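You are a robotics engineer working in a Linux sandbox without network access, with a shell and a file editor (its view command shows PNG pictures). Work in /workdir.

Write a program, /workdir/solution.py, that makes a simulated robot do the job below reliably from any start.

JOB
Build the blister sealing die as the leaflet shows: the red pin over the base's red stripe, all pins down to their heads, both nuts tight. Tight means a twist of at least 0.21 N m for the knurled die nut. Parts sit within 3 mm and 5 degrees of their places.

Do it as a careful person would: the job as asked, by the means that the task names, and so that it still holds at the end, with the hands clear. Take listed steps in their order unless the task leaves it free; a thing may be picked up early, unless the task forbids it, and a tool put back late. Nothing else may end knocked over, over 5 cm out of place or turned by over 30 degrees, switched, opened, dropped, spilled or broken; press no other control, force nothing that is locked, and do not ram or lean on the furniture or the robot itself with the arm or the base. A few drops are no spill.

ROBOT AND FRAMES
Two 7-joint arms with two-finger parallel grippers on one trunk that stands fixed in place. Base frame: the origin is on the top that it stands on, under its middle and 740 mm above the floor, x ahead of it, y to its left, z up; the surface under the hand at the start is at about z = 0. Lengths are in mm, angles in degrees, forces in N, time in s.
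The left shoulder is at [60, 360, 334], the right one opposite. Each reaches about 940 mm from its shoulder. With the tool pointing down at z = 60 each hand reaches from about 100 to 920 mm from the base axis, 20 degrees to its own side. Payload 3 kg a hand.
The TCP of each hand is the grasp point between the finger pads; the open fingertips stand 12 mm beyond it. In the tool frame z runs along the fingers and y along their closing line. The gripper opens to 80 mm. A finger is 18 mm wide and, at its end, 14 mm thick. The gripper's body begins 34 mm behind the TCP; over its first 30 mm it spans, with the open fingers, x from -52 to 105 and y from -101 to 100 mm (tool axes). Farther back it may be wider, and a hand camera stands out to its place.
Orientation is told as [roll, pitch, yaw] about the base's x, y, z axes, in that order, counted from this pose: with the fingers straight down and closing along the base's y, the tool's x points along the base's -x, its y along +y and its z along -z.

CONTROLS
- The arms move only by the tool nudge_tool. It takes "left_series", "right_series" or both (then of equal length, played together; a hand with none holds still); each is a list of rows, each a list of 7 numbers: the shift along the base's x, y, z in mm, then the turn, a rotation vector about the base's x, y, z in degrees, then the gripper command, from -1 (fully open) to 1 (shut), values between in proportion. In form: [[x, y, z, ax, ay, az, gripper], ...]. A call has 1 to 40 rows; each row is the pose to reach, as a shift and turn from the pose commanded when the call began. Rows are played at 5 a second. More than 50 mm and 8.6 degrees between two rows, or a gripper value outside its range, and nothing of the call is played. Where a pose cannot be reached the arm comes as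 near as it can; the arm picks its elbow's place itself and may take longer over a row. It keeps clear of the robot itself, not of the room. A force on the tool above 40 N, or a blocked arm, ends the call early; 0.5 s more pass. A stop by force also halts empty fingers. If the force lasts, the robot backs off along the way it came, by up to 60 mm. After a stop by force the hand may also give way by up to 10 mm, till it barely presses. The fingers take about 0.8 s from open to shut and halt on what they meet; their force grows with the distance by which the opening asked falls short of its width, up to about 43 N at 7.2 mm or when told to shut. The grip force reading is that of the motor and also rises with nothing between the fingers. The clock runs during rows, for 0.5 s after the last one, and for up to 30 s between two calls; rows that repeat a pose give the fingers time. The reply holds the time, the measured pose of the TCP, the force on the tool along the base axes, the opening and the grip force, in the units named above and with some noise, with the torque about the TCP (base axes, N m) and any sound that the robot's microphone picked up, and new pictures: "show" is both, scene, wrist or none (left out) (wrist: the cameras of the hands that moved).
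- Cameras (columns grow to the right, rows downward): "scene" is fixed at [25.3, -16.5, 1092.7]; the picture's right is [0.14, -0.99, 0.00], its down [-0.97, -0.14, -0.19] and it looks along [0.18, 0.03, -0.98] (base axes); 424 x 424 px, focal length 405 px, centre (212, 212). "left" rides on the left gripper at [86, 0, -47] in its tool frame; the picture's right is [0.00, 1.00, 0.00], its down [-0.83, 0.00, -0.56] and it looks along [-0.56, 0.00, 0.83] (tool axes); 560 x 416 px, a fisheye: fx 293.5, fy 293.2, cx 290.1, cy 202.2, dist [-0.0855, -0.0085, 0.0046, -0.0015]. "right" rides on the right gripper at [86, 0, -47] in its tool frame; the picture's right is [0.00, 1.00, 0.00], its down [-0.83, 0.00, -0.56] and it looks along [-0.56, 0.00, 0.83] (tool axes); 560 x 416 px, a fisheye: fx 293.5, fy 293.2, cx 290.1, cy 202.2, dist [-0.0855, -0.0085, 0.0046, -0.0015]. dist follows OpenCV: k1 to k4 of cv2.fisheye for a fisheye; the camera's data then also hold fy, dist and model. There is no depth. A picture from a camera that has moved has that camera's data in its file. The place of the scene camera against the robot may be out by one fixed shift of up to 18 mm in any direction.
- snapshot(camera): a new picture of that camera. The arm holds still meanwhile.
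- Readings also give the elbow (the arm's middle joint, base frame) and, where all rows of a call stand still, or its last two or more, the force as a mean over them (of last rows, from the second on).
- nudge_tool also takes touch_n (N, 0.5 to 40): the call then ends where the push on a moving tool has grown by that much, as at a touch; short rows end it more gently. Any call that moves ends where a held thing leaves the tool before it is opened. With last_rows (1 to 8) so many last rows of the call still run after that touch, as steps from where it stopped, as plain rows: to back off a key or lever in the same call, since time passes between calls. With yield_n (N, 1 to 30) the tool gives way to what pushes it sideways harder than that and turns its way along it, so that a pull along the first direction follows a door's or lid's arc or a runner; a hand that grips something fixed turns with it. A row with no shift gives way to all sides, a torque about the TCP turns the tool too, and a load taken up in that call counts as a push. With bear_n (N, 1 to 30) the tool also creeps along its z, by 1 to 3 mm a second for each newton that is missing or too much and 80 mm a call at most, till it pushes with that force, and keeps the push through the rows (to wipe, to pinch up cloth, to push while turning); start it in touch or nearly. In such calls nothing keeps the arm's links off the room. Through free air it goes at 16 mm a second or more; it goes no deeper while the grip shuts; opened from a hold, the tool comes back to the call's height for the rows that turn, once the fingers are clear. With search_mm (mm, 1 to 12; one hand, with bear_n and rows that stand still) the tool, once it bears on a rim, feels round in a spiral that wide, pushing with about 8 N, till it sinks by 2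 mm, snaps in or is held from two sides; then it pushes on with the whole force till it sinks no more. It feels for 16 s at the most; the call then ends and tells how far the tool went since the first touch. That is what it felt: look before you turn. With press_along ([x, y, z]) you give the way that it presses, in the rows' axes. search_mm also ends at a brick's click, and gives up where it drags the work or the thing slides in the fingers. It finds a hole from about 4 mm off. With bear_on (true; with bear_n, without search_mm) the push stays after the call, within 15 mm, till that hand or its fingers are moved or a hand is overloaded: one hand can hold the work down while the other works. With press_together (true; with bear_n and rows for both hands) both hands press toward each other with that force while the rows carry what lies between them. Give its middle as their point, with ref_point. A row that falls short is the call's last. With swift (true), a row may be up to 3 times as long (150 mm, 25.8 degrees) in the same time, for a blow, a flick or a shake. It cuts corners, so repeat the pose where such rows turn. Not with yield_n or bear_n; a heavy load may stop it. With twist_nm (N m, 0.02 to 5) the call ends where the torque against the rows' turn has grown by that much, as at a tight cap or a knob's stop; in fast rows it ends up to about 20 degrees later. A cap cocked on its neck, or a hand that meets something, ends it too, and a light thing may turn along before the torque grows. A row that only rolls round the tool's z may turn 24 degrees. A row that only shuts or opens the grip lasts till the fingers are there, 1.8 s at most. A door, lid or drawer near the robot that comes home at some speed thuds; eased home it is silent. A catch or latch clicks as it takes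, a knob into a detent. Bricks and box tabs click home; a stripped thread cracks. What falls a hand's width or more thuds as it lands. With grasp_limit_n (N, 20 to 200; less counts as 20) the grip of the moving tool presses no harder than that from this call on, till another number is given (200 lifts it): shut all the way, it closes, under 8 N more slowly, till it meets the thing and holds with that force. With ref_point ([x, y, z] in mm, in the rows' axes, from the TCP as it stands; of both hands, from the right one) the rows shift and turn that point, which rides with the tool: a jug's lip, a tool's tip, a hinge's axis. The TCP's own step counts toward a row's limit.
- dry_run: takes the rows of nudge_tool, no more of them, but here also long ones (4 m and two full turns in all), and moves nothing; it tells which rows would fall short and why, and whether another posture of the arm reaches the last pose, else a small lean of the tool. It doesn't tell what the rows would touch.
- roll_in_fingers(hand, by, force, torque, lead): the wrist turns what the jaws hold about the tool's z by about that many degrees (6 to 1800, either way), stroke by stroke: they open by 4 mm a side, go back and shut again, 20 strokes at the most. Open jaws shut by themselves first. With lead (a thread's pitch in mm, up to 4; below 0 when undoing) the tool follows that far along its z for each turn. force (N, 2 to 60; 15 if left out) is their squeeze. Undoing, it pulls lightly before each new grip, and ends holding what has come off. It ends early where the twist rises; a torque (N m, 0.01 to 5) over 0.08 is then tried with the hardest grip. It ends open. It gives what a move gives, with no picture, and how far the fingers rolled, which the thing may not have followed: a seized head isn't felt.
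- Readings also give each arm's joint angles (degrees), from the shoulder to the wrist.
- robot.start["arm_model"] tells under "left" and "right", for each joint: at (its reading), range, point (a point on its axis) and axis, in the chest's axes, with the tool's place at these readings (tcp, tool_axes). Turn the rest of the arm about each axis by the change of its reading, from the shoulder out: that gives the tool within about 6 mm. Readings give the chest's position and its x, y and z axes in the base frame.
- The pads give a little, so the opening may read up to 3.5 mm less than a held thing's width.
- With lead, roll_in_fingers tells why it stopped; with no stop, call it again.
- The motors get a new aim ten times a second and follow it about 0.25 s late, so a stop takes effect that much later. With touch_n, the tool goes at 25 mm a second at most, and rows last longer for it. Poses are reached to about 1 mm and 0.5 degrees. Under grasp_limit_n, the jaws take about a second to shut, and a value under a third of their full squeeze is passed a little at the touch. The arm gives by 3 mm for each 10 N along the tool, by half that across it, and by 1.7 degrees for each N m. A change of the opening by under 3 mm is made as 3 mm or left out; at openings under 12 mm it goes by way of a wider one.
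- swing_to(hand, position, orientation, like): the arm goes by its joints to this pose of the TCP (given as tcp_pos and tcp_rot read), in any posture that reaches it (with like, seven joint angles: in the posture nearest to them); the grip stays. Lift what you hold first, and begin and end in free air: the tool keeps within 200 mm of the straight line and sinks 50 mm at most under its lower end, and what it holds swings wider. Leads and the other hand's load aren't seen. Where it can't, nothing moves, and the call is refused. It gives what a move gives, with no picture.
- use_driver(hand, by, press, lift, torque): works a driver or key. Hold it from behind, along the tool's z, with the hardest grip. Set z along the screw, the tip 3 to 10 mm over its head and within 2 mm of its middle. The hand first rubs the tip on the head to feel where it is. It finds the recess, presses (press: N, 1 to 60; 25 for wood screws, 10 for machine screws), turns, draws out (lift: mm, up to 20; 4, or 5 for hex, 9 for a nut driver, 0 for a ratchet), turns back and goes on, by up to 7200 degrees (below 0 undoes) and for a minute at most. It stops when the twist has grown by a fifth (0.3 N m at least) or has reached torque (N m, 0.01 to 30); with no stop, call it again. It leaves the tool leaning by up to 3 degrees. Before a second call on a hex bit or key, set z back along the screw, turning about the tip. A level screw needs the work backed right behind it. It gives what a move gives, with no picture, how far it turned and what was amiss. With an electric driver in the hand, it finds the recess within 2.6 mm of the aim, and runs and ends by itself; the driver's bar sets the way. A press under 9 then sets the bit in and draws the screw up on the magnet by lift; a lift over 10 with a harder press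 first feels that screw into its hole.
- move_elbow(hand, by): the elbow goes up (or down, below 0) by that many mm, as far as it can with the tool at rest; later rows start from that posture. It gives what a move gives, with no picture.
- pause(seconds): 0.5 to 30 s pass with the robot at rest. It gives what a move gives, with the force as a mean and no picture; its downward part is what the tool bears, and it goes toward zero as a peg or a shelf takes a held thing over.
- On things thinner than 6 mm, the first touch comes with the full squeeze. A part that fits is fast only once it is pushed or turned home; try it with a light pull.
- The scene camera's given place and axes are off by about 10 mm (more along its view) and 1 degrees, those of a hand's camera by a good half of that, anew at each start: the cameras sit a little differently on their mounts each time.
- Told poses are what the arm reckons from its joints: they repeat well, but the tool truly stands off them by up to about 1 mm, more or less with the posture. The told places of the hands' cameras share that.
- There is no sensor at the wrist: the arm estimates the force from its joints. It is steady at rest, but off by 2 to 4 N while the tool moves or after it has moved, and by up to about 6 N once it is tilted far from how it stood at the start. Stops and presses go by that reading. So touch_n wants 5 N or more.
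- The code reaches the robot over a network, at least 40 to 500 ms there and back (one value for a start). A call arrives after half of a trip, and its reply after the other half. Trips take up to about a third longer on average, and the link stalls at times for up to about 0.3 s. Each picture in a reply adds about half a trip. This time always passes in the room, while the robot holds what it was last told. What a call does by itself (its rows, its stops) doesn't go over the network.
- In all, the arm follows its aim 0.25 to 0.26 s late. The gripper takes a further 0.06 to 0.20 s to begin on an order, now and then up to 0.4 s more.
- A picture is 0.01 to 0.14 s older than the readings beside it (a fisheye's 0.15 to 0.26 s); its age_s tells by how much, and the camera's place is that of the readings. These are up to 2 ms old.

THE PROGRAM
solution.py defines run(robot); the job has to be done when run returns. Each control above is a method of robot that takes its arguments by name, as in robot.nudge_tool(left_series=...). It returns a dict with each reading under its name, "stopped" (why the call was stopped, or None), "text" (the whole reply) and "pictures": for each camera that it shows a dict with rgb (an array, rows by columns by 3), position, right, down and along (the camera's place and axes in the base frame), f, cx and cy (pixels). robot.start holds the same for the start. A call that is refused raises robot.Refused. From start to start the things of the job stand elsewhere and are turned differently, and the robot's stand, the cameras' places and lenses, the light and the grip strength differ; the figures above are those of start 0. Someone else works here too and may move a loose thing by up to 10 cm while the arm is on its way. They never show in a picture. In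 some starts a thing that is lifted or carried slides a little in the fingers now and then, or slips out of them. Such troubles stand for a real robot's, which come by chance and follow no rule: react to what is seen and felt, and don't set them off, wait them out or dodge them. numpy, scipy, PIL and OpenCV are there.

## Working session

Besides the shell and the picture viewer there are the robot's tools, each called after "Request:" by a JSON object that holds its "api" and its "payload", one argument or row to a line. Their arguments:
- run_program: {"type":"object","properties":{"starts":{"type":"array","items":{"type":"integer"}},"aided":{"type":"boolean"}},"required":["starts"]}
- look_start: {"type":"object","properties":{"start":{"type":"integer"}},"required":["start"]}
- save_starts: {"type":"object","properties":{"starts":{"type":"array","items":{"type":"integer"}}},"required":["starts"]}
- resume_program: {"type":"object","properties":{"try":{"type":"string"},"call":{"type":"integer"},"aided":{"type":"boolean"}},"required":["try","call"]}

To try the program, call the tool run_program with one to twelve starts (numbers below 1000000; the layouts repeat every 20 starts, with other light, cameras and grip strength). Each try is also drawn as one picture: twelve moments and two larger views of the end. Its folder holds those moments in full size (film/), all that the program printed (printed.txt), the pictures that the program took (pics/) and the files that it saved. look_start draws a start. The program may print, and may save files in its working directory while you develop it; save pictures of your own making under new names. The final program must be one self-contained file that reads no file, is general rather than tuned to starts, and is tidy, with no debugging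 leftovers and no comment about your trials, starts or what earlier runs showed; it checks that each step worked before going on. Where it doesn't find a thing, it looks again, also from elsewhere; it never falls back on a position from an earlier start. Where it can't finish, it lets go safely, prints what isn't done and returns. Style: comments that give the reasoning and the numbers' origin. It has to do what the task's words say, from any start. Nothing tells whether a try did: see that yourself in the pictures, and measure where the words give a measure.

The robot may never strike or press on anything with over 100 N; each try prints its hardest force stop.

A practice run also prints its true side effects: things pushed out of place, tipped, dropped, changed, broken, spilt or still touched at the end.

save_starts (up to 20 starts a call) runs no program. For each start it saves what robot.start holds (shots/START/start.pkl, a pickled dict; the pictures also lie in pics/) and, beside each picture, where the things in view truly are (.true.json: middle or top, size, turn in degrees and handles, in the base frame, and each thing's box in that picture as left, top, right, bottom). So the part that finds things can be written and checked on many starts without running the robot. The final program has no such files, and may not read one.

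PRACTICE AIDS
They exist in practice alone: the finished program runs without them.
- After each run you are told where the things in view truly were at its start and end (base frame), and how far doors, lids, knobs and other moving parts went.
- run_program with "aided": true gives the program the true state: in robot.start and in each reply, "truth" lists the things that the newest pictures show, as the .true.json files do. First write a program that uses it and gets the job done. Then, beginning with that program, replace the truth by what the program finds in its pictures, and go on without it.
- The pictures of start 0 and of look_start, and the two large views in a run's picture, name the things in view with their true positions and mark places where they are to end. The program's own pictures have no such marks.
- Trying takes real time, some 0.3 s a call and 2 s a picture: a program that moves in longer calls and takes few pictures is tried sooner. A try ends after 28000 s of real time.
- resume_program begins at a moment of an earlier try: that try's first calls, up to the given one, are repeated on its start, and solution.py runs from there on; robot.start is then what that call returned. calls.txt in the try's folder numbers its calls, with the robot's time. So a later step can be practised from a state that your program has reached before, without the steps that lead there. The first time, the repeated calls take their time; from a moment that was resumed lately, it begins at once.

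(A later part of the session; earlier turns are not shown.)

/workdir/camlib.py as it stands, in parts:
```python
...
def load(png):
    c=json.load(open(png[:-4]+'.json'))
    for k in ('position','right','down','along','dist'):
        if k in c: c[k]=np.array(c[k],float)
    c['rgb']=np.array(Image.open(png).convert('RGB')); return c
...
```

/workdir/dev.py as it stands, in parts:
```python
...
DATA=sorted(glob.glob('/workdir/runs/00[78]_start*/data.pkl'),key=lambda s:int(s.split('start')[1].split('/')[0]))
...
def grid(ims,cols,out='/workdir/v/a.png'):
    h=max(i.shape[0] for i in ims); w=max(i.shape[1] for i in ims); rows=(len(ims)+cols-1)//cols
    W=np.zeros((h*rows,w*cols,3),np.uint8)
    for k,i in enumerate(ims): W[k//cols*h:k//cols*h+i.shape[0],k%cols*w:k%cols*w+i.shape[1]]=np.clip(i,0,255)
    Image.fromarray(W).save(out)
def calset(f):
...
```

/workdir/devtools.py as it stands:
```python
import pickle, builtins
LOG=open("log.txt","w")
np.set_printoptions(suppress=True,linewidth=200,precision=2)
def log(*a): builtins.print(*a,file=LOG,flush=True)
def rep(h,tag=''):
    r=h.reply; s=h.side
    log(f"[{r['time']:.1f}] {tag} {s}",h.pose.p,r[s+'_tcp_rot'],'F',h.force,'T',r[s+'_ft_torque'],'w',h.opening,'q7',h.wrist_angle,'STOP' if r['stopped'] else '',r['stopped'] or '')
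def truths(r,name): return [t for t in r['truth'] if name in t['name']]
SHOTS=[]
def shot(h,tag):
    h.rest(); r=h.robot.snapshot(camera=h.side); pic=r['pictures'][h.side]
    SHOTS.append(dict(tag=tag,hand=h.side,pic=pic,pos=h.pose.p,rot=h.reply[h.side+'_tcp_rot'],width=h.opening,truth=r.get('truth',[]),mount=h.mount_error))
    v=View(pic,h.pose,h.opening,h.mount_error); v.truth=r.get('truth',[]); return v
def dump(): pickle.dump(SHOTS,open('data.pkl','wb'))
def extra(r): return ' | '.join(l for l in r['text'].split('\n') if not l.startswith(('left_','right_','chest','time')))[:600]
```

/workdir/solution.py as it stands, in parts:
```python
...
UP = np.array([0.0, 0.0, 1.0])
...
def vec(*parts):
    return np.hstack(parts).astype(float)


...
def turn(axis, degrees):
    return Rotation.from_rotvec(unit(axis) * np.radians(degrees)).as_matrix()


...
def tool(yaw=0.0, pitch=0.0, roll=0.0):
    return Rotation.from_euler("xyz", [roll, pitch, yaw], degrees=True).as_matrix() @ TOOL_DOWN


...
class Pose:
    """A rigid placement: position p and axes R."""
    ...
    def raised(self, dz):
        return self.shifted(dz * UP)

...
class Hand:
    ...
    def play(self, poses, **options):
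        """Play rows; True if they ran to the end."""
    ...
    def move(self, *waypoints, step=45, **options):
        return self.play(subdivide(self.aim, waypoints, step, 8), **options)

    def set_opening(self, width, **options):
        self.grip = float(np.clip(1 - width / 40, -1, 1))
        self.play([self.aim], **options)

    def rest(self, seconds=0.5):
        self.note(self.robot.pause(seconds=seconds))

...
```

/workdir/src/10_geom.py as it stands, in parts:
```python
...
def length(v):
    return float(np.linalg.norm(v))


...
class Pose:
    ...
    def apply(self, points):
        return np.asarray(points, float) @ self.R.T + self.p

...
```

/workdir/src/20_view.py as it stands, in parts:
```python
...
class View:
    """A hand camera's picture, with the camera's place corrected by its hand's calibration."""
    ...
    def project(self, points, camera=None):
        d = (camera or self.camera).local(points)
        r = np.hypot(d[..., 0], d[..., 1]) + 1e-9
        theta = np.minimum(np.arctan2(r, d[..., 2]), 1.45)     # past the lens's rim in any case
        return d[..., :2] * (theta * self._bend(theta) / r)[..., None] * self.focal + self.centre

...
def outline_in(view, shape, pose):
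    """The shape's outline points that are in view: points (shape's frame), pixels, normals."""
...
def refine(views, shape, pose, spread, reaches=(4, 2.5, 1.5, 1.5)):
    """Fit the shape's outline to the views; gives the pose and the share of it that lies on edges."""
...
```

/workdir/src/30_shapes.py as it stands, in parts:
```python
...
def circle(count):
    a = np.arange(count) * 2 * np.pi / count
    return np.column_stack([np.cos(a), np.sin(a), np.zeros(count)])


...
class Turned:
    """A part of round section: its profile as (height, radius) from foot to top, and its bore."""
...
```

View /workdir/v/a.png

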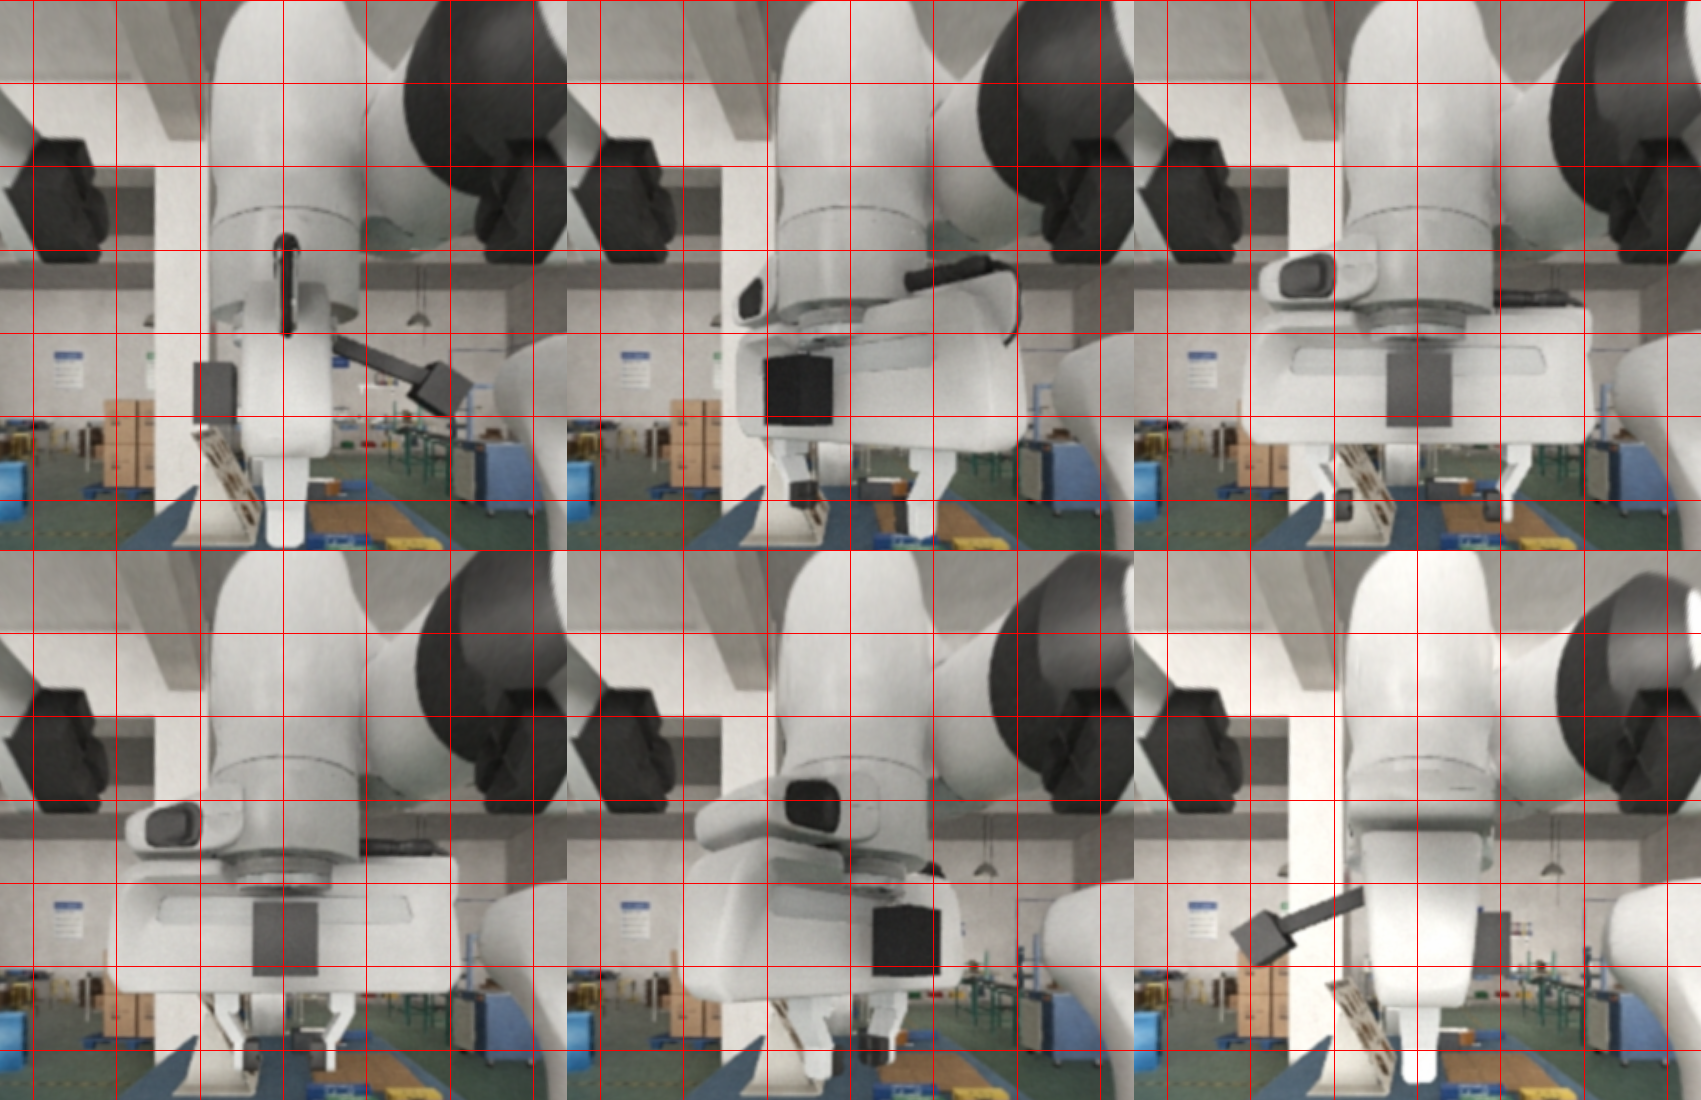

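```bash
cd /workdir
cat > exp.py <<'E'
import time
def run(robot):
    try: main(robot)
    finally: dump()
def main(robot):
    h=Hand(robot,'right'); h.grip=1
    def tr(n='nut'):
        v=shot(h,n); log('   truth',[(t['centre'],t['yaw'],t['tilt']) for t in v.truth if n in t['name']],h.reply['right_joint angles'],h.reply['right_elbow'])
    rep(h); tr(); h.set_opening(42); h.move(h.aim.raised(40)); tr()
    P=Pose([299.9,-97.6,73],tool(140)); h.move(P.raised(40)); h.move(P,step=5,touch_n=8); rep(h); h.set_opening(0,grasp_limit_n=20); rep(h); tr()
    t=time.time()
    h.play([Pose(P.p,tool(140-20*k)) for k in range(1,9)],bear_n=3,twist_nm=0.25); rep(h,'stroke'); log(extra(h.reply)); tr()
    h.move(h.aim.raised(4),step=1,touch_n=6); rep(h,'pull'); h.rest(); rep(h); tr()
    h.move(Pose(vec(h.aim.p[:2],72.3),h.aim.R)); h.grip=1;h.play([h.aim],grasp_limit_n=200)
    for i in range(14):
        t=time.time(); h.set_opening(40); h.move(Pose(h.aim.p,tool(50)),Pose(h.aim.p,tool(140))); h.set_opening(0); p=h.aim.p
        ok=h.play([Pose(p-UP*1.25*20*k/360,tool(140-20*k)) for k in range(1,9)],twist_nm=0.12); rep(h,'stroke'); log(time.time()-t)
        if not ok: break
        if i%4==0: tr()
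    log(extra(h.reply)); tr()
    h.set_opening(40); h.move(Pose(h.aim.p,tool(90))); h.set_opening(0); h.rest(); rep(h,'zero')
    for i in range(16):
        h.move(Pose(h.aim.p,turn(UP,-2)@h.aim.R)); h.rest(); rep(h,'tight'); tr()
    h.set_opening(40); h.rest(); rep(h,'open'); tr()
E
cat src/*.py devtools.py exp.py > solution.py
```

```text
(no output)
```

Request:
{"api": "resume_program", "payload": {
  "try": "runs/009_start0",
  "call": 277,
  "aided": true
}}

```text
start 0: the program ran to its end; ended at 668 s after 98 calls; force stops 0; side effects: none; picture: runs/011_start0/film.png
truly, at the start (base frame, mm): brown cavity plate middle [280.0, 355.0, 21.0], turned -90.0 degrees; orange sealing gasket middle [280.0, -315.0, 19.0], turned -90.0 degrees; brass guide pin middle [426.0, 49.0, 18.0], turned -117.0 degrees; brass guide pin middle [394.0, -66.0, 18.0], turned -75.0 degrees; red stop pin middle [373.0, 69.0, 18.0], turned 126.0 degrees; die spacer middle [434.0, -210.0, 18.0], turned -101.0 degrees; die spacer middle [424.0, -259.0, 18.0], turned -101.0 degrees; knurled die nut middle [415.0, -308.0, 12.0], turned -101.0 degrees; knurled die nut middle [405.0, -362.0, 12.0], turned -101.0 degrees; leaflet middle [609.0, 20.0, 133.0], turned -91.0 degrees; die parts tray middle [419.0, -289.0, 6.0], turned -101.0 degrees
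truly, at the end (base frame, mm): brown cavity plate middle [299.0, 20.0, 45.0], turned -90.0 degrees; orange sealing gasket middle [299.0, 20.0, 53.0], turned -90.0 degrees; brass guide pin middle [343.0, 60.0, 55.0], turned -115.0 degrees; brass guide pin middle [343.0, -20.0, 55.0], turned -43.0 degrees; brass guide pin middle [255.0, 20.0, 55.0], turned 74.0 degrees; red stop pin middle [373.0, 69.0, 18.0], turned 126.0 degrees; die spacer middle [300.0, -98.0, 26.0], turned -150.0 degrees; knurled die nut middle [300.0, 138.0, 63.0], turned -146.0 degrees; knurled die nut middle [300.0, -98.0, 70.0], turned 0.0 degrees; die parts tray middle [419.0, -288.0, 6.0], turned -101.0 degrees; leaflet middle [609.0, 20.0, 133.0], turned -91.0 degrees
```

```bash
cd /workdir; cut -c1-330 runs/011_start0/log.txt | head -70
```

```text
[576.3]  right [300.2 -98.   82.8] [0.1, -0.3, 30.3] F [ 0.3  0.4 -0.1] T [-0.14, 0.1, 0.22] w 28.5 q7 -7.2 STOP stopped in row 3 (right hand): the force on the tool changed by as much as was asked; the commanded pose now lies on the row's line, as far along as the tool got
   truth [([300.0, 138.0, 63.0], -146.0, 0), ([300.0, -98.0, 70.0], -150.0, 0)] [-59.5, -9.9, 115.7, 162.1, 34.5, 15.9, -7.2] [79.1, -245.2, 639.0]
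   truth [([300.0, 138.0, 63.0], -146.0, 0), ([300.0, -98.0, 70.0], -151.0, 0)] [-15.4, -13.8, 70.6, 162.8, 32.2, 25.3, -4.8] [33.1, -272.1, 647.2]
[587.0]  right [299.6 -97.4  73. ] [0.3, 0.2, 139.6] F [ 1.1  0.3 -0.6] T [-0.13, 0.01, 0.22] w 42.6 q7 -72.7  
[588.6]  right [299.3 -97.6  72.8] [0.3, 0.1, 139.6] F [ 0.3 -0.3  0. ] T [-0.08, -0.06, 0.23] w 29.6 q7 -72.8  
   truth [([300.0, 138.0, 63.0], -146.0, 0), ([300.0, -98.0, 70.0], -151.0, 0)] [-3.0, 8.5, 43.9, 162.1, -26.8, 13.5, -72.9] [168.1, -308.0, 638.0]
[592.4] stroke right [300.6 -98.6  72.2] [0.3, 0.1, -20.8] F [ 4.5 -3.8  3.3] T [-0.06, 0.2, 0.19] w 29.6 q7 73.7  
right joints allow a turn about the tool's z of: [50.0, -320.0]
   truth [([300.0, 138.0, 63.0], -146.0, 0), ([300.0, -98.0, 70.0], 49.0, 0)] [27.7, 5.9, 17.3, 163.4, -8.1, 10.8, 73.7] [147.1, -287.1, 640.0]
[595.0] pull right [300.6 -98.6  72.3] [0.4, 0.2, -21.1] F [ 2.8 -2.9  0.9] T [-0.07, 0.17, 0.26] w 29.6 q7 73.9 STOP stopped in row 4 (right hand): the force on the tool changed by as much as was asked; the commanded pose now lies on the row's line, as far along as the tool got
[596.1]  right [300.5 -98.6  72.2] [0.3, 0.4, -20.5] F [ 5.  -2.6  0.5] T [-0.04, 0.07, 0.25] w 29.6 q7 72.5  
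   truth [([300.0, 138.0, 63.0], -146.0, 0), ([300.0, -98.0, 70.0], 48.0, 0)] [27.2, 5.9, 18.0, 163.4, -6.8, 10.9, 72.3] [147.1, -287.1, 640.0]
[608.1] stroke right [299.5 -97.6  72. ] [-0.2, 0.3, 127.1] F [0.  0.3 0.5] T [-0.04, 0.03, 0.18] w 29.3 q7 -61.3 STOP stopped in row 3 (right hand): the torque grew by the amount asked; the commanded pose is now the measured one
9.878873348236084
right joints allow a turn about the tool's z of: [200.0, -180.0] | stopped in row 3 (right hand): the torque grew by the amount asked; the commanded pose is now the measured one
   truth [([300.0, 138.0, 63.0], -146.0, 0), ([300.0, -98.0, 70.0], 35.0, 0)] [3.4, 7.9, 38.0, 162.5, -25.2, 12.2, -61.3] [164.8, -303.1, 637.9]
[614.1] zero right [299.8 -97.5  72.8] [-0.2, 0.2, 90.1] F [3.3 0.1 1.5] T [-0.06, 0.13, 0.13] w 28.9 q7 -28.6  
[616.0] tight right [299.9 -97.5  72.8] [-0.2, 0.2, 88.1] F [ 1.5 -0.4  4.2] T [-0.16, 0.14, 0.16] w 28.9 q7 -26.8  
   truth [([300.0, 138.0, 63.0], -146.0, 0), ([300.0, -98.0, 70.0], 32.0, 0)] [10.7, 6.9, 32.1, 162.8, -19.1, 12.0, -26.8] [157.0, -296.8, 638.7]
[619.1] tight right [299.9 -97.5  72.8] [-0.2, 0.2, 86.1] F [ 0.4 -1.4  4.8] T [-0.05, 0.0, 0.14] w 28.9 q7 -24.9  
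   truth [([300.0, 138.0, 63.0], -146.0, 0), ([300.0, -98.0, 70.0], 30.0, 0)] [11.1, 6.9, 31.8, 162.8, -18.9, 12.0, -24.9] [157.0, -296.8, 638.7]
[622.3] tight right [299.9 -97.5  72.8] [-0.2, 0.1, 83.9] F [ 2.2 -1.   5.5] T [-0.03, 0.13, 0.15] w 28.9 q7 -23.0  
   truth [([300.0, 138.0, 63.0], -146.0, 0), ([300.0, -98.0, 70.0], 28.0, 0)] [11.4, 6.8, 31.4, 162.8, -18.5, 11.9, -23.1] [157.1, -296.9, 639.0]
[625.5] tight right [299.9 -97.6  72.8] [-0.1, 0.1, 82.1] F [ 4.  -1.2  4.9] T [0.02, 0.13, 0.18] w 28.9 q7 -21.5  
   truth [([300.0, 138.0, 63.0], -146.0, 0), ([300.0, -98.0, 70.0], 26.0, 0)] [11.8, 6.8, 31.1, 162.9, -18.4, 11.8, -21.3] [157.0, -296.1, 638.9]
[628.6] tight right [299.9 -97.6  72.8] [-0.1, 0.0, 80.3] F [4.2 0.5 4.3] T [-0.05, 0.2, 0.2] w 28.5 q7 -19.9  
   truth [([300.0, 138.0, 63.0], -146.0, 0), ([300.0, -98.0, 70.0], 24.0, 0)] [12.0, 6.8, 30.9, 162.9, -18.0, 11.7, -19.9] [156.2, -296.0, 639.1]
[631.8] tight right [299.9 -97.6  72.7] [0.0, -0.1, 78.0] F [ 4.2 -0.6  4.9] T [0.01, 0.3, 0.14] w 28.5 q7 -18.2  
   truth [([300.0, 138.0, 63.0], -146.0, 0), ([300.0, -98.0, 70.0], 21.0, 0)] [12.2, 6.8, 30.8, 163.0, -17.2, 11.6, -18.2] [156.2, -296.0, 639.1]
[635.0] tight right [299.9 -97.7  72.7] [0.0, -0.1, 75.9] F [1.7 0.1 4.6] T [-0.07, 0.05, 0.05] w 28.5 q7 -16.5  
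   truth [([300.0, 138.0, 63.0], -146.0, 0), ([300.0, -98.0, 70.0], 19.0, 0)] [12.5, 6.7, 30.6, 163.0, -16.8, 11.6, -16.5] [155.8, -296.0, 640.0]
[638.1] tight right [299.9 -97.7  72.7] [0.0, -0.1, 74.0] F [ 4.1 -0.5  3.9] T [-0.02, -0.01, 0.08] w 28.5 q7 -14.6  
   truth [([300.0, 138.0, 63.0], -146.0, 0), ([300.0, -98.0, 70.0], 17.0, 0)] [12.9, 6.7, 30.2, 163.0, -16.7, 11.6, -14.6] [156.0, -294.9, 640.0]
[641.3] tight right [299.9 -97.7  72.7] [0.1, -0.1, 72.2] F [ 3.6 -0.7  4. ] T [0.03, 0.03, 0.09] w 28.5 q7 -13.2  
   truth [([300.0, 138.0, 63.0], -146.0, 0), ([300.0, -98.0, 70.0], 15.0, 0)] [13.1, 6.7, 30.1, 163.0, -16.2, 11.5, -13.3] [156.0, -294.9, 640.0]
[644.5] tight right [300.  -97.7  72.7] [0.2, -0.2, 70.0] F [ 3.8 -0.1  5.3] T [0.03, 0.08, 0.14] w 28.5 q7 -11.6  
   truth [([300.0, 138.0, 63.0], -146.0, 0), ([300.0, -98.0, 70.0], 13.0, 0)] [13.4, 6.7, 29.9, 163.1, -15.6, 11.5, -11.6] [155.1, -295.1, 640.0]
[647.6] tight right [300.  -97.8  72.6] [0.1, 0.0, 68.3] F [ 0.2 -0.3  4.4] T [0.17, 0.06, 0.17] w 28.5 q7 -9.7  
   truth [([300.0, 138.0, 63.0], -146.0, 0), ([300.0, -98.0, 70.0], 11.0, 0)] [14.0, 6.6, 29.3, 163.0, -15.9, 11.7, -9.5] [155.1, -295.1, 640.0]
[650.8] tight right [300.  -97.8  72.6] [0.1, 0.0, 66.1] F [1.4 0.2 4. ] T [0.04, 0.1, 0.14] w 28.5 q7 -7.4  
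   truth [([300.0, 138.0, 63.0], -146.0, 0), ([300.0, -98.0, 70.0], 9.0, 0)] [14.4, 6.6, 28.9, 163.0, -15.7, 11.6, -7.5] [154.9, -294.1, 639.8]
[654.0] tight right [300.  -97.8  72.6] [0.0, -0.1, 64.3] F [3.6 0.1 1.5] T [0.07, -0.03, 0.12] w 28.5 q7 -5.6  
   truth [([300.0, 138.0, 63.0], -146.0, 0), ([300.0, -98.0, 70.0], 7.0, 0)] [14.9, 6.6, 28.5, 163.1, -15.9, 11.5, -5.5] [154.9, -294.1, 639.8]
[657.1] tight right [300.  -97.8  72.6] [-0.1, -0.1, 62.2] F [3.8 1.1 3.2] T [-0.02, 0.06, 0.17] w 28.5 q7 -3.2  
   truth [([300.0, 138.0, 63.0], -146.0, 0), ([300.0, -98.0, 70.0], 4.0, 0)] [15.5, 6.5, 27.9, 163.1, -16.1, 11.4, -3.2] [154.0, -294.0, 639.8]
[660.3] tight right [300.  -97.8  72.6] [-0.3, -0.1, 60.2] F [4.6 0.4 2.9] T [0.03, 0.03, 0.11] w 28.5 q7 -0.9  
   truth [([300.0, 138.0, 63.0], -146.0, 0), ([300.0, -98.0, 70.0], 2.0, 0)] [16.2, 6.5, 27.2, 163.0, -16.6, 11.5, -0.8] [154.0, -293.0, 640.1]
[663.4] tight right [300.  -97.7  72.6] [-0.3, 0.1, 58.0] F [ 5.5 -3.   4. ] T [-0.09, 0.05, 0.1] w 28.5 q7 1.2  
   truth [([300.0, 138.0, 63.0], -146.0, 0), ([300.0, -98.0, 70.0], 0.0, 0)] [16.6, 6.5, 26.9, 162.9, -16.3, 11.8, 1.3] [154.0, -293.0, 640.1]
[667.2] open right [300.  -97.8  72.6] [-0.3, 0.1, 58.1] F [ 0.9  1.3 -0.1] T [-0.06, 0.04, 0.08] w 39.5 q7 1.1  
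   truth [([300.0, 138.0, 63.0], -146.0, 0), ([300.0, -98.0, 70.0], 0.0, 0)] [16.6, 6.5, 26.9, 162.9, -16.2, 11.8, 1.1] [154.0, -293.0, 640.1]
```

```bash
cd /workdir && ls -l --time-style=full-iso runs/011_start0 runs/009_start0 | cut -c30-110; nproc; cat > exp.py <<'E'
import time
def run(robot):
    try: main(robot)
    finally: dump()
def main(robot):
    h=Hand(robot,'right'); h.grip=1
    def tr(n='nut'):
        v=shot(h,n); return [(t['centre'][2],t['yaw']) for t in v.truth if n in t['name'] and t['centre'][1]>0]
    h.set_opening(42); h.move(h.aim.raised(50))
    P=Pose([299.9,138,72],tool(110)); h.move(P.raised(50)); log(tr()); h.move(P,step=5,touch_n=8); h.set_opening(0); h.rest(); rep(h,'shut')
    def step(d,look=True):
        h.move(Pose(h.aim.p,turn(UP,d)@h.aim.R)); h.rest(); r=h.reply
        log(d,'yaw',r['right_tcp_rot'][2],'Tz',r['right_ft_torque'][2],'w',h.opening,tr() if look else '',extra(r)[60:])
    for i in range(8): step(2,i%2)
    step(15); step(-8); step(-8)
    for i in range(22): step(-1.5,i%2)
    h.set_opening(42); h.rest(); rep(h,'open'); log(tr())
E
cat src/*.py devtools.py exp.py > solution.py
```

```text
6155 1970-01-01 00:00:00.000000000 +0000 calls.txt
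0375 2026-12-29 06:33:04.964041860 +0000 data.pkl
4096 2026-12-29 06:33:36.108040462 +0000 film
9875 1970-01-01 00:00:00.000000000 +0000 film.png
2524 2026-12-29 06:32:53.612042370 +0000 log.txt
4096 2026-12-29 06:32:53.598281524 +0000 pics
   0 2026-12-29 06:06:10.928114345 +0000 printed.txt
4145 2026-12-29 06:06:10.648114357 +0000 solution.py



7708 1970-01-01 00:00:00.000000000 +0000 calls.txt
7416 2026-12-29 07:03:42.707959329 +0000 data.pkl
4096 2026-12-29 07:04:10.227958093 +0000 film
1936 1970-01-01 00:00:00.000000000 +0000 film.png
6903 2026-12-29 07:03:42.683959330 +0000 log.txt
4096 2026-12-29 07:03:42.669901351 +0000 pics
   0 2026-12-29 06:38:47.066402153 +0000 printed.txt
0969 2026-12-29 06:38:46.786696745 +0000 solution.py
2
```

Request:
{"api": "resume_program", "payload": {
  "try": "runs/009_start0",
  "call": 277,
  "aided": true
}}

```text
start 0: the program ran to its end; ended at 677 s after 114 calls; force stops 0; side effects: none; picture: runs/012_start0/film.png
truly, at the start (base frame, mm): brown cavity plate middle [280.0, 355.0, 21.0], turned -90.0 degrees; orange sealing gasket middle [280.0, -315.0, 19.0], turned -90.0 degrees; brass guide pin middle [426.0, 49.0, 18.0], turned -117.0 degrees; brass guide pin middle [394.0, -66.0, 18.0], turned -75.0 degrees; red stop pin middle [373.0, 69.0, 18.0], turned 126.0 degrees; die spacer middle [434.0, -210.0, 18.0], turned -101.0 degrees; die spacer middle [424.0, -259.0, 18.0], turned -101.0 degrees; knurled die nut middle [415.0, -308.0, 12.0], turned -101.0 degrees; knurled die nut middle [405.0, -362.0, 12.0], turned -101.0 degrees; leaflet middle [609.0, 20.0, 133.0], turned -91.0 degrees; die parts tray middle [419.0, -289.0, 6.0], turned -101.0 degrees
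truly, at the end (base frame, mm): brown cavity plate middle [299.0, 20.0, 45.0], turned -90.0 degrees; orange sealing gasket middle [299.0, 20.0, 53.0], turned -90.0 degrees; brass guide pin middle [343.0, 60.0, 55.0], turned -115.0 degrees; brass guide pin middle [343.0, -20.0, 55.0], turned -43.0 degrees; brass guide pin middle [255.0, 20.0, 55.0], turned 74.0 degrees; red stop pin middle [373.0, 69.0, 18.0], turned 126.0 degrees; die spacer middle [300.0, 138.0, 26.0], turned -150.0 degrees; knurled die nut middle [300.0, 138.0, 63.0], turned -152.0 degrees; knurled die nut middle [300.0, -98.0, 70.0], turned -150.0 degrees; leaflet middle [609.0, 20.0, 133.0], turned -91.0 degrees; die parts tray middle [419.0, -288.0, 6.0], turned -101.0 degrees
```

```bash
cd /workdir; cut -c1-250 runs/012_start0/log.txt
```

```text
[(63.0, -146.0)]
[587.3] shut right [299.6 138.7  72.3] [0.0, 0.2, 109.7] F [ 4.7  3.7 -0.1] T [-0.11, 0.24, 0.24] w 29.3 q7 -69.3  
2 yaw 111.6 Tz 0.1 w 29.3  
2 yaw 113.6 Tz 0.35 w 29.3 [(63.0, -146.0)] 
2 yaw 115.5 Tz 0.27 w 28.9  
2 yaw 117.8 Tz 0.37 w 28.9 [(63.0, -146.0)] 
2 yaw 119.8 Tz 0.35 w 28.9  
2 yaw 121.9 Tz 0.23 w 28.5 [(63.0, -146.0)] 
2 yaw 123.5 Tz 0.15 w 28.5  
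2 yaw 125.3 Tz 0.05 w 28.5 [(63.0, -145.0)] 
15 yaw 140.5 Tz 0.32 w 28.5 [(63.0, -130.0)] 
-8 yaw 132.9 Tz 0.28 w 28.5 [(63.0, -137.0)] 
-8 yaw 125.1 Tz 0.37 w 28.5 [(63.0, -144.0)] 
-1.5 yaw 123.7 Tz 0.47 w 28.5  
-1.5 yaw 122.1 Tz 0.6 w 28.5 [(63.0, -146.0)] 
-1.5 yaw 120.8 Tz 0.5 w 28.5  
-1.5 yaw 119.2 Tz 0.62 w 28.5 [(63.0, -148.0)] 
-1.5 yaw 117.8 Tz 0.63 w 28.5  
-1.5 yaw 116.3 Tz 0.63 w 28.5 [(63.0, -150.0)] 
-1.5 yaw 114.8 Tz 0.31 w 28.9  
-1.5 yaw 113.2 Tz 0.21 w 28.9 [(63.0, -151.0)] 
-1.5 yaw 111.7 Tz 0.25 w 28.9  
-1.5 yaw 110.2 Tz 0.24 w 28.9 [(63.0, -151.0)] 
-1.5 yaw 108.6 Tz 0.25 w 29.3  
-1.5 yaw 107.1 Tz 0.42 w 29.3 [(63.0, -152.0)] 
-1.5 yaw 105.7 Tz 0.32 w 29.3  
-1.5 yaw 104.3 Tz 0.4 w 29.3 [(63.0, -152.0)] 
-1.5 yaw 102.4 Tz 0.28 w 29.3  
-1.5 yaw 101.0 Tz 0.35 w 29.3 [(63.0, -152.0)] 
-1.5 yaw 99.4 Tz 0.28 w 29.3  
-1.5 yaw 97.8 Tz 0.24 w 29.3 [(63.0, -152.0)] 
-1.5 yaw 96.4 Tz 0.1 w 28.9  
-1.5 yaw 94.6 Tz 0.12 w 28.9 [(63.0, -152.0)] 
-1.5 yaw 93.3 Tz 0.22 w 28.9  
-1.5 yaw 91.6 Tz -0.08 w 28.5 [(63.0, -152.0)] 
[675.8] open right [299.2 138.2  72.2] [0.1, 0.4, 91.7] F [ 1.1  0.8 -0.4] T [-0.12, -0.03, 0.14] w 41.4 q7 -56.2  
[(63.0, -152.0)]
```

```bash
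cd /workdir
for d in runs/008_* runs/007_* runs/012_*; do echo $d $(stat -c '%y' $d/solution.py | cut -c12-19) $(stat -c '%y' $d/data.pkl | cut -c12-19) $(tail -1 $d/calls.txt) $(ls $d/pics/*.png | wc -l); done; ls -l --time-style=full-iso runs/009_start0/pics/*.png | awk '{print substr($7,1,8), $9}' | sed 's/runs.*pics.//' | awk 'NR%3==0' | tr '\n' ' '; grep -c . runs/009_start0/calls.txt; free -g; ps aux --sort=-%cpu | head -5 | cut -c1-150
```

```text
runs/008_start1 05:55:10 05:57:16 93 105.4 s nudge_tool 31
runs/008_start10 05:55:10 05:57:34 107 116.4 s nudge_tool 35
runs/008_start12 05:55:11 05:57:18 93 106.3 s nudge_tool 31
runs/008_start13 05:55:27 05:57:54 107 122.5 s nudge_tool 35
runs/008_start4 05:55:09 05:57:11 93 101.7 s nudge_tool 31
runs/008_start7 05:55:24 05:57:34 93 116.0 s nudge_tool 31
runs/007_start0 05:52:17 05:54:33 107 107.2 s nudge_tool 35
runs/007_start2 05:52:15 05:54:26 93 108.7 s nudge_tool 31
runs/012_start0 07:13:49 07:21:47 391 677.0 s snapshot 20
00:00:00 000_scene.png 00:00:00 013_left.png 00:00:00 023_left.png 00:00:00 038_right.png 00:00:00 048_right.png 00:00:00 063_right.png 00:00:00 077_right.png 00:00:00 093_right.png 00:00:00 110_right.png 00:00:00 123_right.png 00:00:00 136_right.png 00:00:00 153_left.png 00:00:00 166_left.png 00:00:00 178_left.png 00:00:00 192_left.png 00:00:00 205_left.png 00:00:00 220_left.png 00:00:00 235_left.png 00:00:00 246_left.png 00:00:00 264_right.png 00:00:00 277_right.png 00:00:00 290_right.png 00:00:00 301_right.png 00:00:00 313_right.png 00:00:00 328_right.png 297
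               total        used        free      shared  buff/cache   available
Mem:               3           0           3           0           0           3
Swap:              0           0           0
USER       PID %CPU %MEM    VSZ   RSS TTY      STAT START   TIME COMMAND
agent     2303  2.3  0.0   5620  2896 ?        S    07:22   0:00 bash /dev/fd/3
root      2111  0.3  0.0      0     0 ?        I    07:00   0:04 [kdamond.0]
root         1  0.3  0.3  65228 12908 ?        S<Ll 05:31   0:22 /process_api --firecracker-init --addr 0.0.0.0:2024 --max-ws-buffer-size 32768 --bloc
```

```bash
cd /workdir
cat >> dev.py <<'E'
def loadrun(f):
    L=pickle.load(open(f,'rb'))
    for e in L: e['v']=View(e['pic'],Pose(e['pos'],tool(e['rot'][2],e['rot'][1],e['rot'][0])),e['width'],e['mount'])
    return L
E
cat > t5.py <<'E'
from dev import *
L=loadrun('runs/009_start0/data.pkl')
def crop(v,shape,pose,sc=5,n=100):
    c=v.project(pose.apply([0,0,shape.height/2]))
    c=np.round(c)
    im=cv2.resize(cv2.getRectSubPix(v.rgb,(n+1,n+1),tuple(map(float,c))),None,fx=sc,fy=sc,interpolation=cv2.INTER_CUBIC)
    im=np.uint8(255*(im/255.)**0.6)
    p,px,nn=outline_in(v,shape,pose)
    for u in px[::2]: cv2.circle(im,tuple(np.int32(((u-c+n/2+.5)*sc-.5)*8)),8,(255,0,255),-1,cv2.LINE_AA,3)
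    return im
ims=[]
SP=Turned([(0,10.5),(28,10.5)],bore=4.5)
NU=Turned([(0,14.5),(16,14.5)],bore=4.0)
PI=Turned([(0, 2.0), (3, 3.9), (18, 3.9), (18.01, 6.0), (34, 6.0), (36, 4.5)])
for S,P,ids in ((SP,[424,-259,4],(14,15,19,20)),(NU,[405,-362,4],(56,57,65,66)),(PI,[373,69,0],(36,37,41,46))):
    vs=[L[i]['v'] for i in ids]
    if S is PI: vs=vs[:2]
    p,q=refine(vs,S,Pose(P),[3,3,2,0,0,0]); print(p.p,q)
    ims+=[crop(v,S,p,3,150) for v in vs]
vs=[L[i]['v'] for i in (36,37)]
p,q=refine(vs,PI,Pose([426,49,0]),[3,3,2,0,0,0]); print(p.p,q); ims+=[crop(v,PI,p,3,150) for v in vs]
grid(ims,4)
E
python3 t5.py
```

```text
[ 423.36 -259.89    5.29] 0.5166430289432462
[ 404.25 -362.52    5.2 ] 0.4136736568708848
[372.74  69.59   1.18] 0.7122110985368765
[425.8   48.82   0.68] 0.7484475355984215
```

View /workdir/v/a.png

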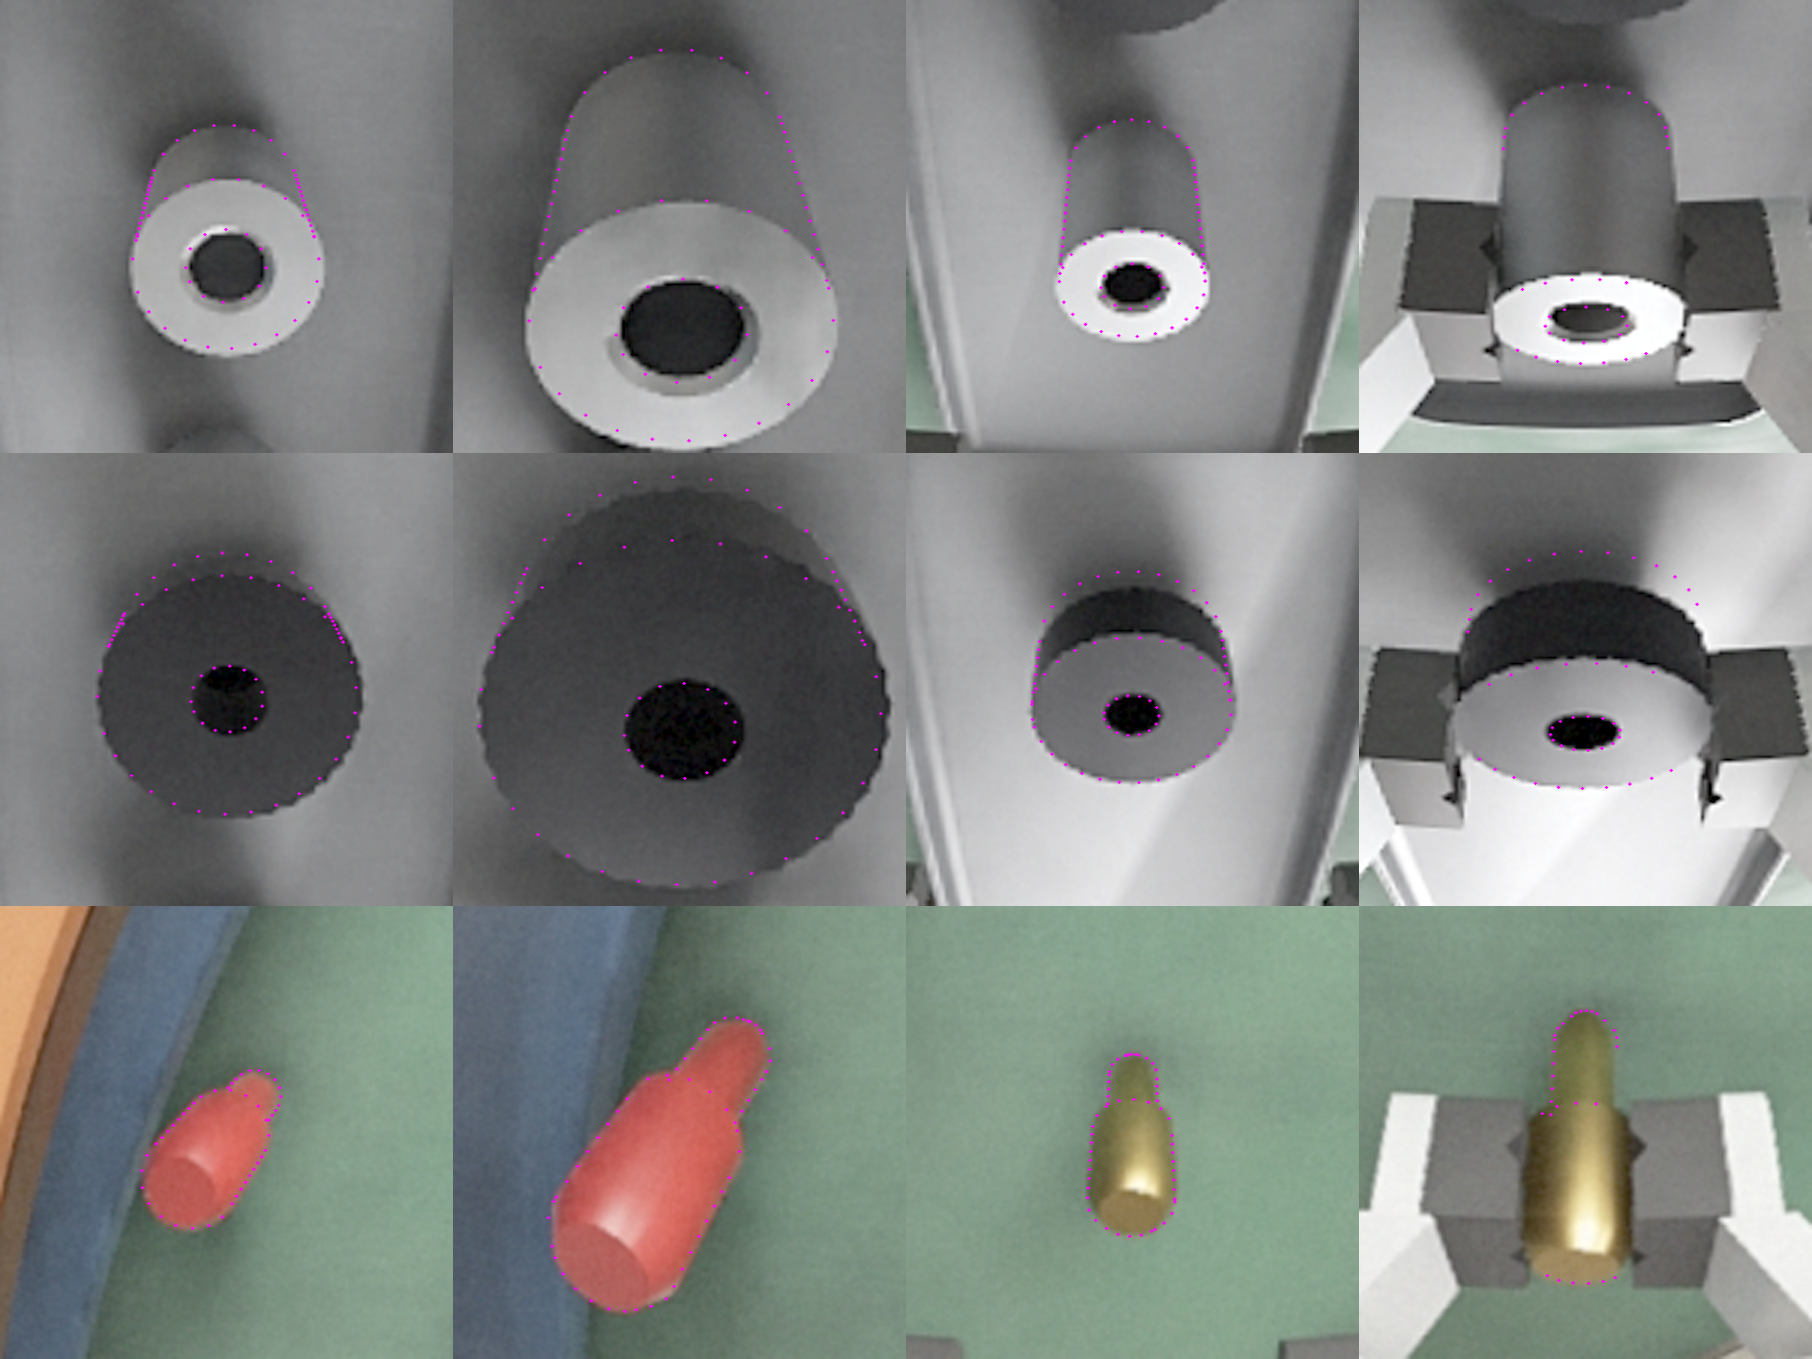

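```bash
cd /workdir && cat > t5.py <<'E'
from dev import *
sets={'spacer':[],'nut':[],'pin':[]}
for f in DATA:
    L,T,B=calset(f)
    V=[e['v'] for e in L if e['tag']=='tray']
    for n,vs in (('spacer',V[:2]),('nut',V[2:])):
        for t in T:
            if n in t['name'] and length(vs[1].tool.p[:2]-t['centre'][:2])<60: sets[n].append((vs,Pose(vec(t['centre'][:2],4)),B['right'].p[2]-12))
    V=[e['v'] for e in L if e['tag']=='pin']
    for k in range(0,len(V),2):
        for t in T:
            if 'pin' in t['name'] and t['tilt']==0 and length(V[k+1].tool.p[:2]-t['centre'][:2])<5: sets['pin'].append((V[k:k+2],Pose(vec(t['centre'][:2],0)),B['left'].p[2]-12))
def test(n,S,tag):
    r=[]
    for vs,P,dz in sets[n]:
        p,q=refine(vs,S,P,[3,3,3,0,0,0]); r.append(vec(q,p.p-P.p-dz*UP))
    r=np.array(r); print(n,tag,len(r),'q %.3f'%r[:,0].mean(),r[:,1:].mean(0),r[:,1:].std(0))
for R in (10.7,10.9,11.1):
    for b in (4.3,4.7,5.3): test('spacer',Turned([(0,R),(28,R)],bore=b),(R,b))
for R in (14.5,14.7,14.9):
    for z in (3,4,5): test('nut',Turned([(z,R),(16,R)],bore=4.05),(R,z))
for pr in ([(0, 2.0), (3, 3.9), (18, 3.9), (18.01, 6.0), (34, 6.0), (36, 4.5)],[(0, 2.0), (3, 3.9), (16, 3.9), (16.01, 6.0), (34, 6.0), (36, 4.5)],[(0, 2.0), (4, 3.8), (18, 3.8), (18.01, 6.0), (34, 6.0), (36, 4.5)],[(0, 2.5), (3, 3.8), (18, 3.8), (18.01, 6.0), (34, 6.0), (36, 4.2)],[(0, 2.0), (5, 3.8), (18, 3.8), (18.01, 6.0), (33, 6.0), (36, 4.5)]):
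    test('pin',Turned(pr),pr)
E
python3 t5.py
```

```text
spacer (10.7, 4.3) 16 q 0.618 [-0.6  -0.18  0.03] [0.75 0.49 1.01]
spacer (10.7, 4.7) 16 q 0.604 [-0.61 -0.19  0.2 ] [0.76 0.47 1.28]
spacer (10.7, 5.3) 16 q 0.626 [-0.57 -0.24  0.85] [0.75 0.48 0.66]
spacer (10.9, 4.3) 16 q 0.728 [-0.54 -0.14  0.34] [0.67 0.44 0.44]
spacer (10.9, 4.7) 16 q 0.708 [-0.56 -0.13  0.53] [0.67 0.43 0.43]
spacer (10.9, 5.3) 16 q 0.769 [-0.52 -0.16  0.63] [0.67 0.43 0.35]
spacer (11.1, 4.3) 16 q 0.724 [-0.49 -0.07  0.22] [0.65 0.43 0.33]
spacer (11.1, 4.7) 16 q 0.694 [-0.49 -0.04  0.3 ] [0.65 0.44 0.32]
spacer (11.1, 5.3) 16 q 0.751 [-0.45 -0.06  0.39] [0.65 0.43 0.31]
nut (14.5, 3) 16 q 0.631 [-0.79 -0.7   1.98] [0.47 0.43 0.99]
nut (14.5, 4) 16 q 0.659 [-0.87 -0.8   2.11] [0.46 0.39 1.11]
nut (14.5, 5) 16 q 0.644 [-0.93 -0.86  2.15] [0.47 0.39 1.24]
nut (14.7, 3) 16 q 0.687 [-0.54 -0.41  0.98] [0.49 0.36 0.51]
nut (14.7, 4) 16 q 0.716 [-0.59 -0.48  1.11] [0.47 0.37 0.59]
nut (14.7, 5) 16 q 0.709 [-0.65 -0.57  1.2 ] [0.46 0.39 0.72]
nut (14.9, 3) 16 q 0.775 [-0.43 -0.3   0.42] [0.5  0.38 0.35]
nut (14.9, 4) 16 q 0.802 [-0.43 -0.3   0.44] [0.48 0.37 0.35]
nut (14.9, 5) 16 q 0.814 [-0.45 -0.34  0.44] [0.47 0.38 0.35]
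pin [(0, 2.0), (3, 3.9), (18, 3.9), (18.01, 6.0), (34, 6.0), (36, 4.5)] 13 q 0.806 [-0.17  0.01  0.31] [0.56 0.62 0.18]
pin [(0, 2.0), (3, 3.9), (16, 3.9), (16.01, 6.0), (34, 6.0), (36, 4.5)] 13 q 0.767 [-0.13 -0.05  0.37] [0.54 0.62 0.19]
pin [(0, 2.0), (4, 3.8), (18, 3.8), (18.01, 6.0), (34, 6.0), (36, 4.5)] 13 q 0.860 [-0.2   0.02  0.26] [0.53 0.62 0.17]
pin [(0, 2.5), (3, 3.8), (18, 3.8), (18.01, 6.0), (34, 6.0), (36, 4.2)] 13 q 0.791 [-0.2   0.04  0.66] [0.55 0.63 0.18]
pin [(0, 2.0), (5, 3.8), (18, 3.8), (18.01, 6.0), (33, 6.0), (36, 4.5)] 13 q 0.867 [-0.19 -0.01  0.26] [0.51 0.6  0.19]
```

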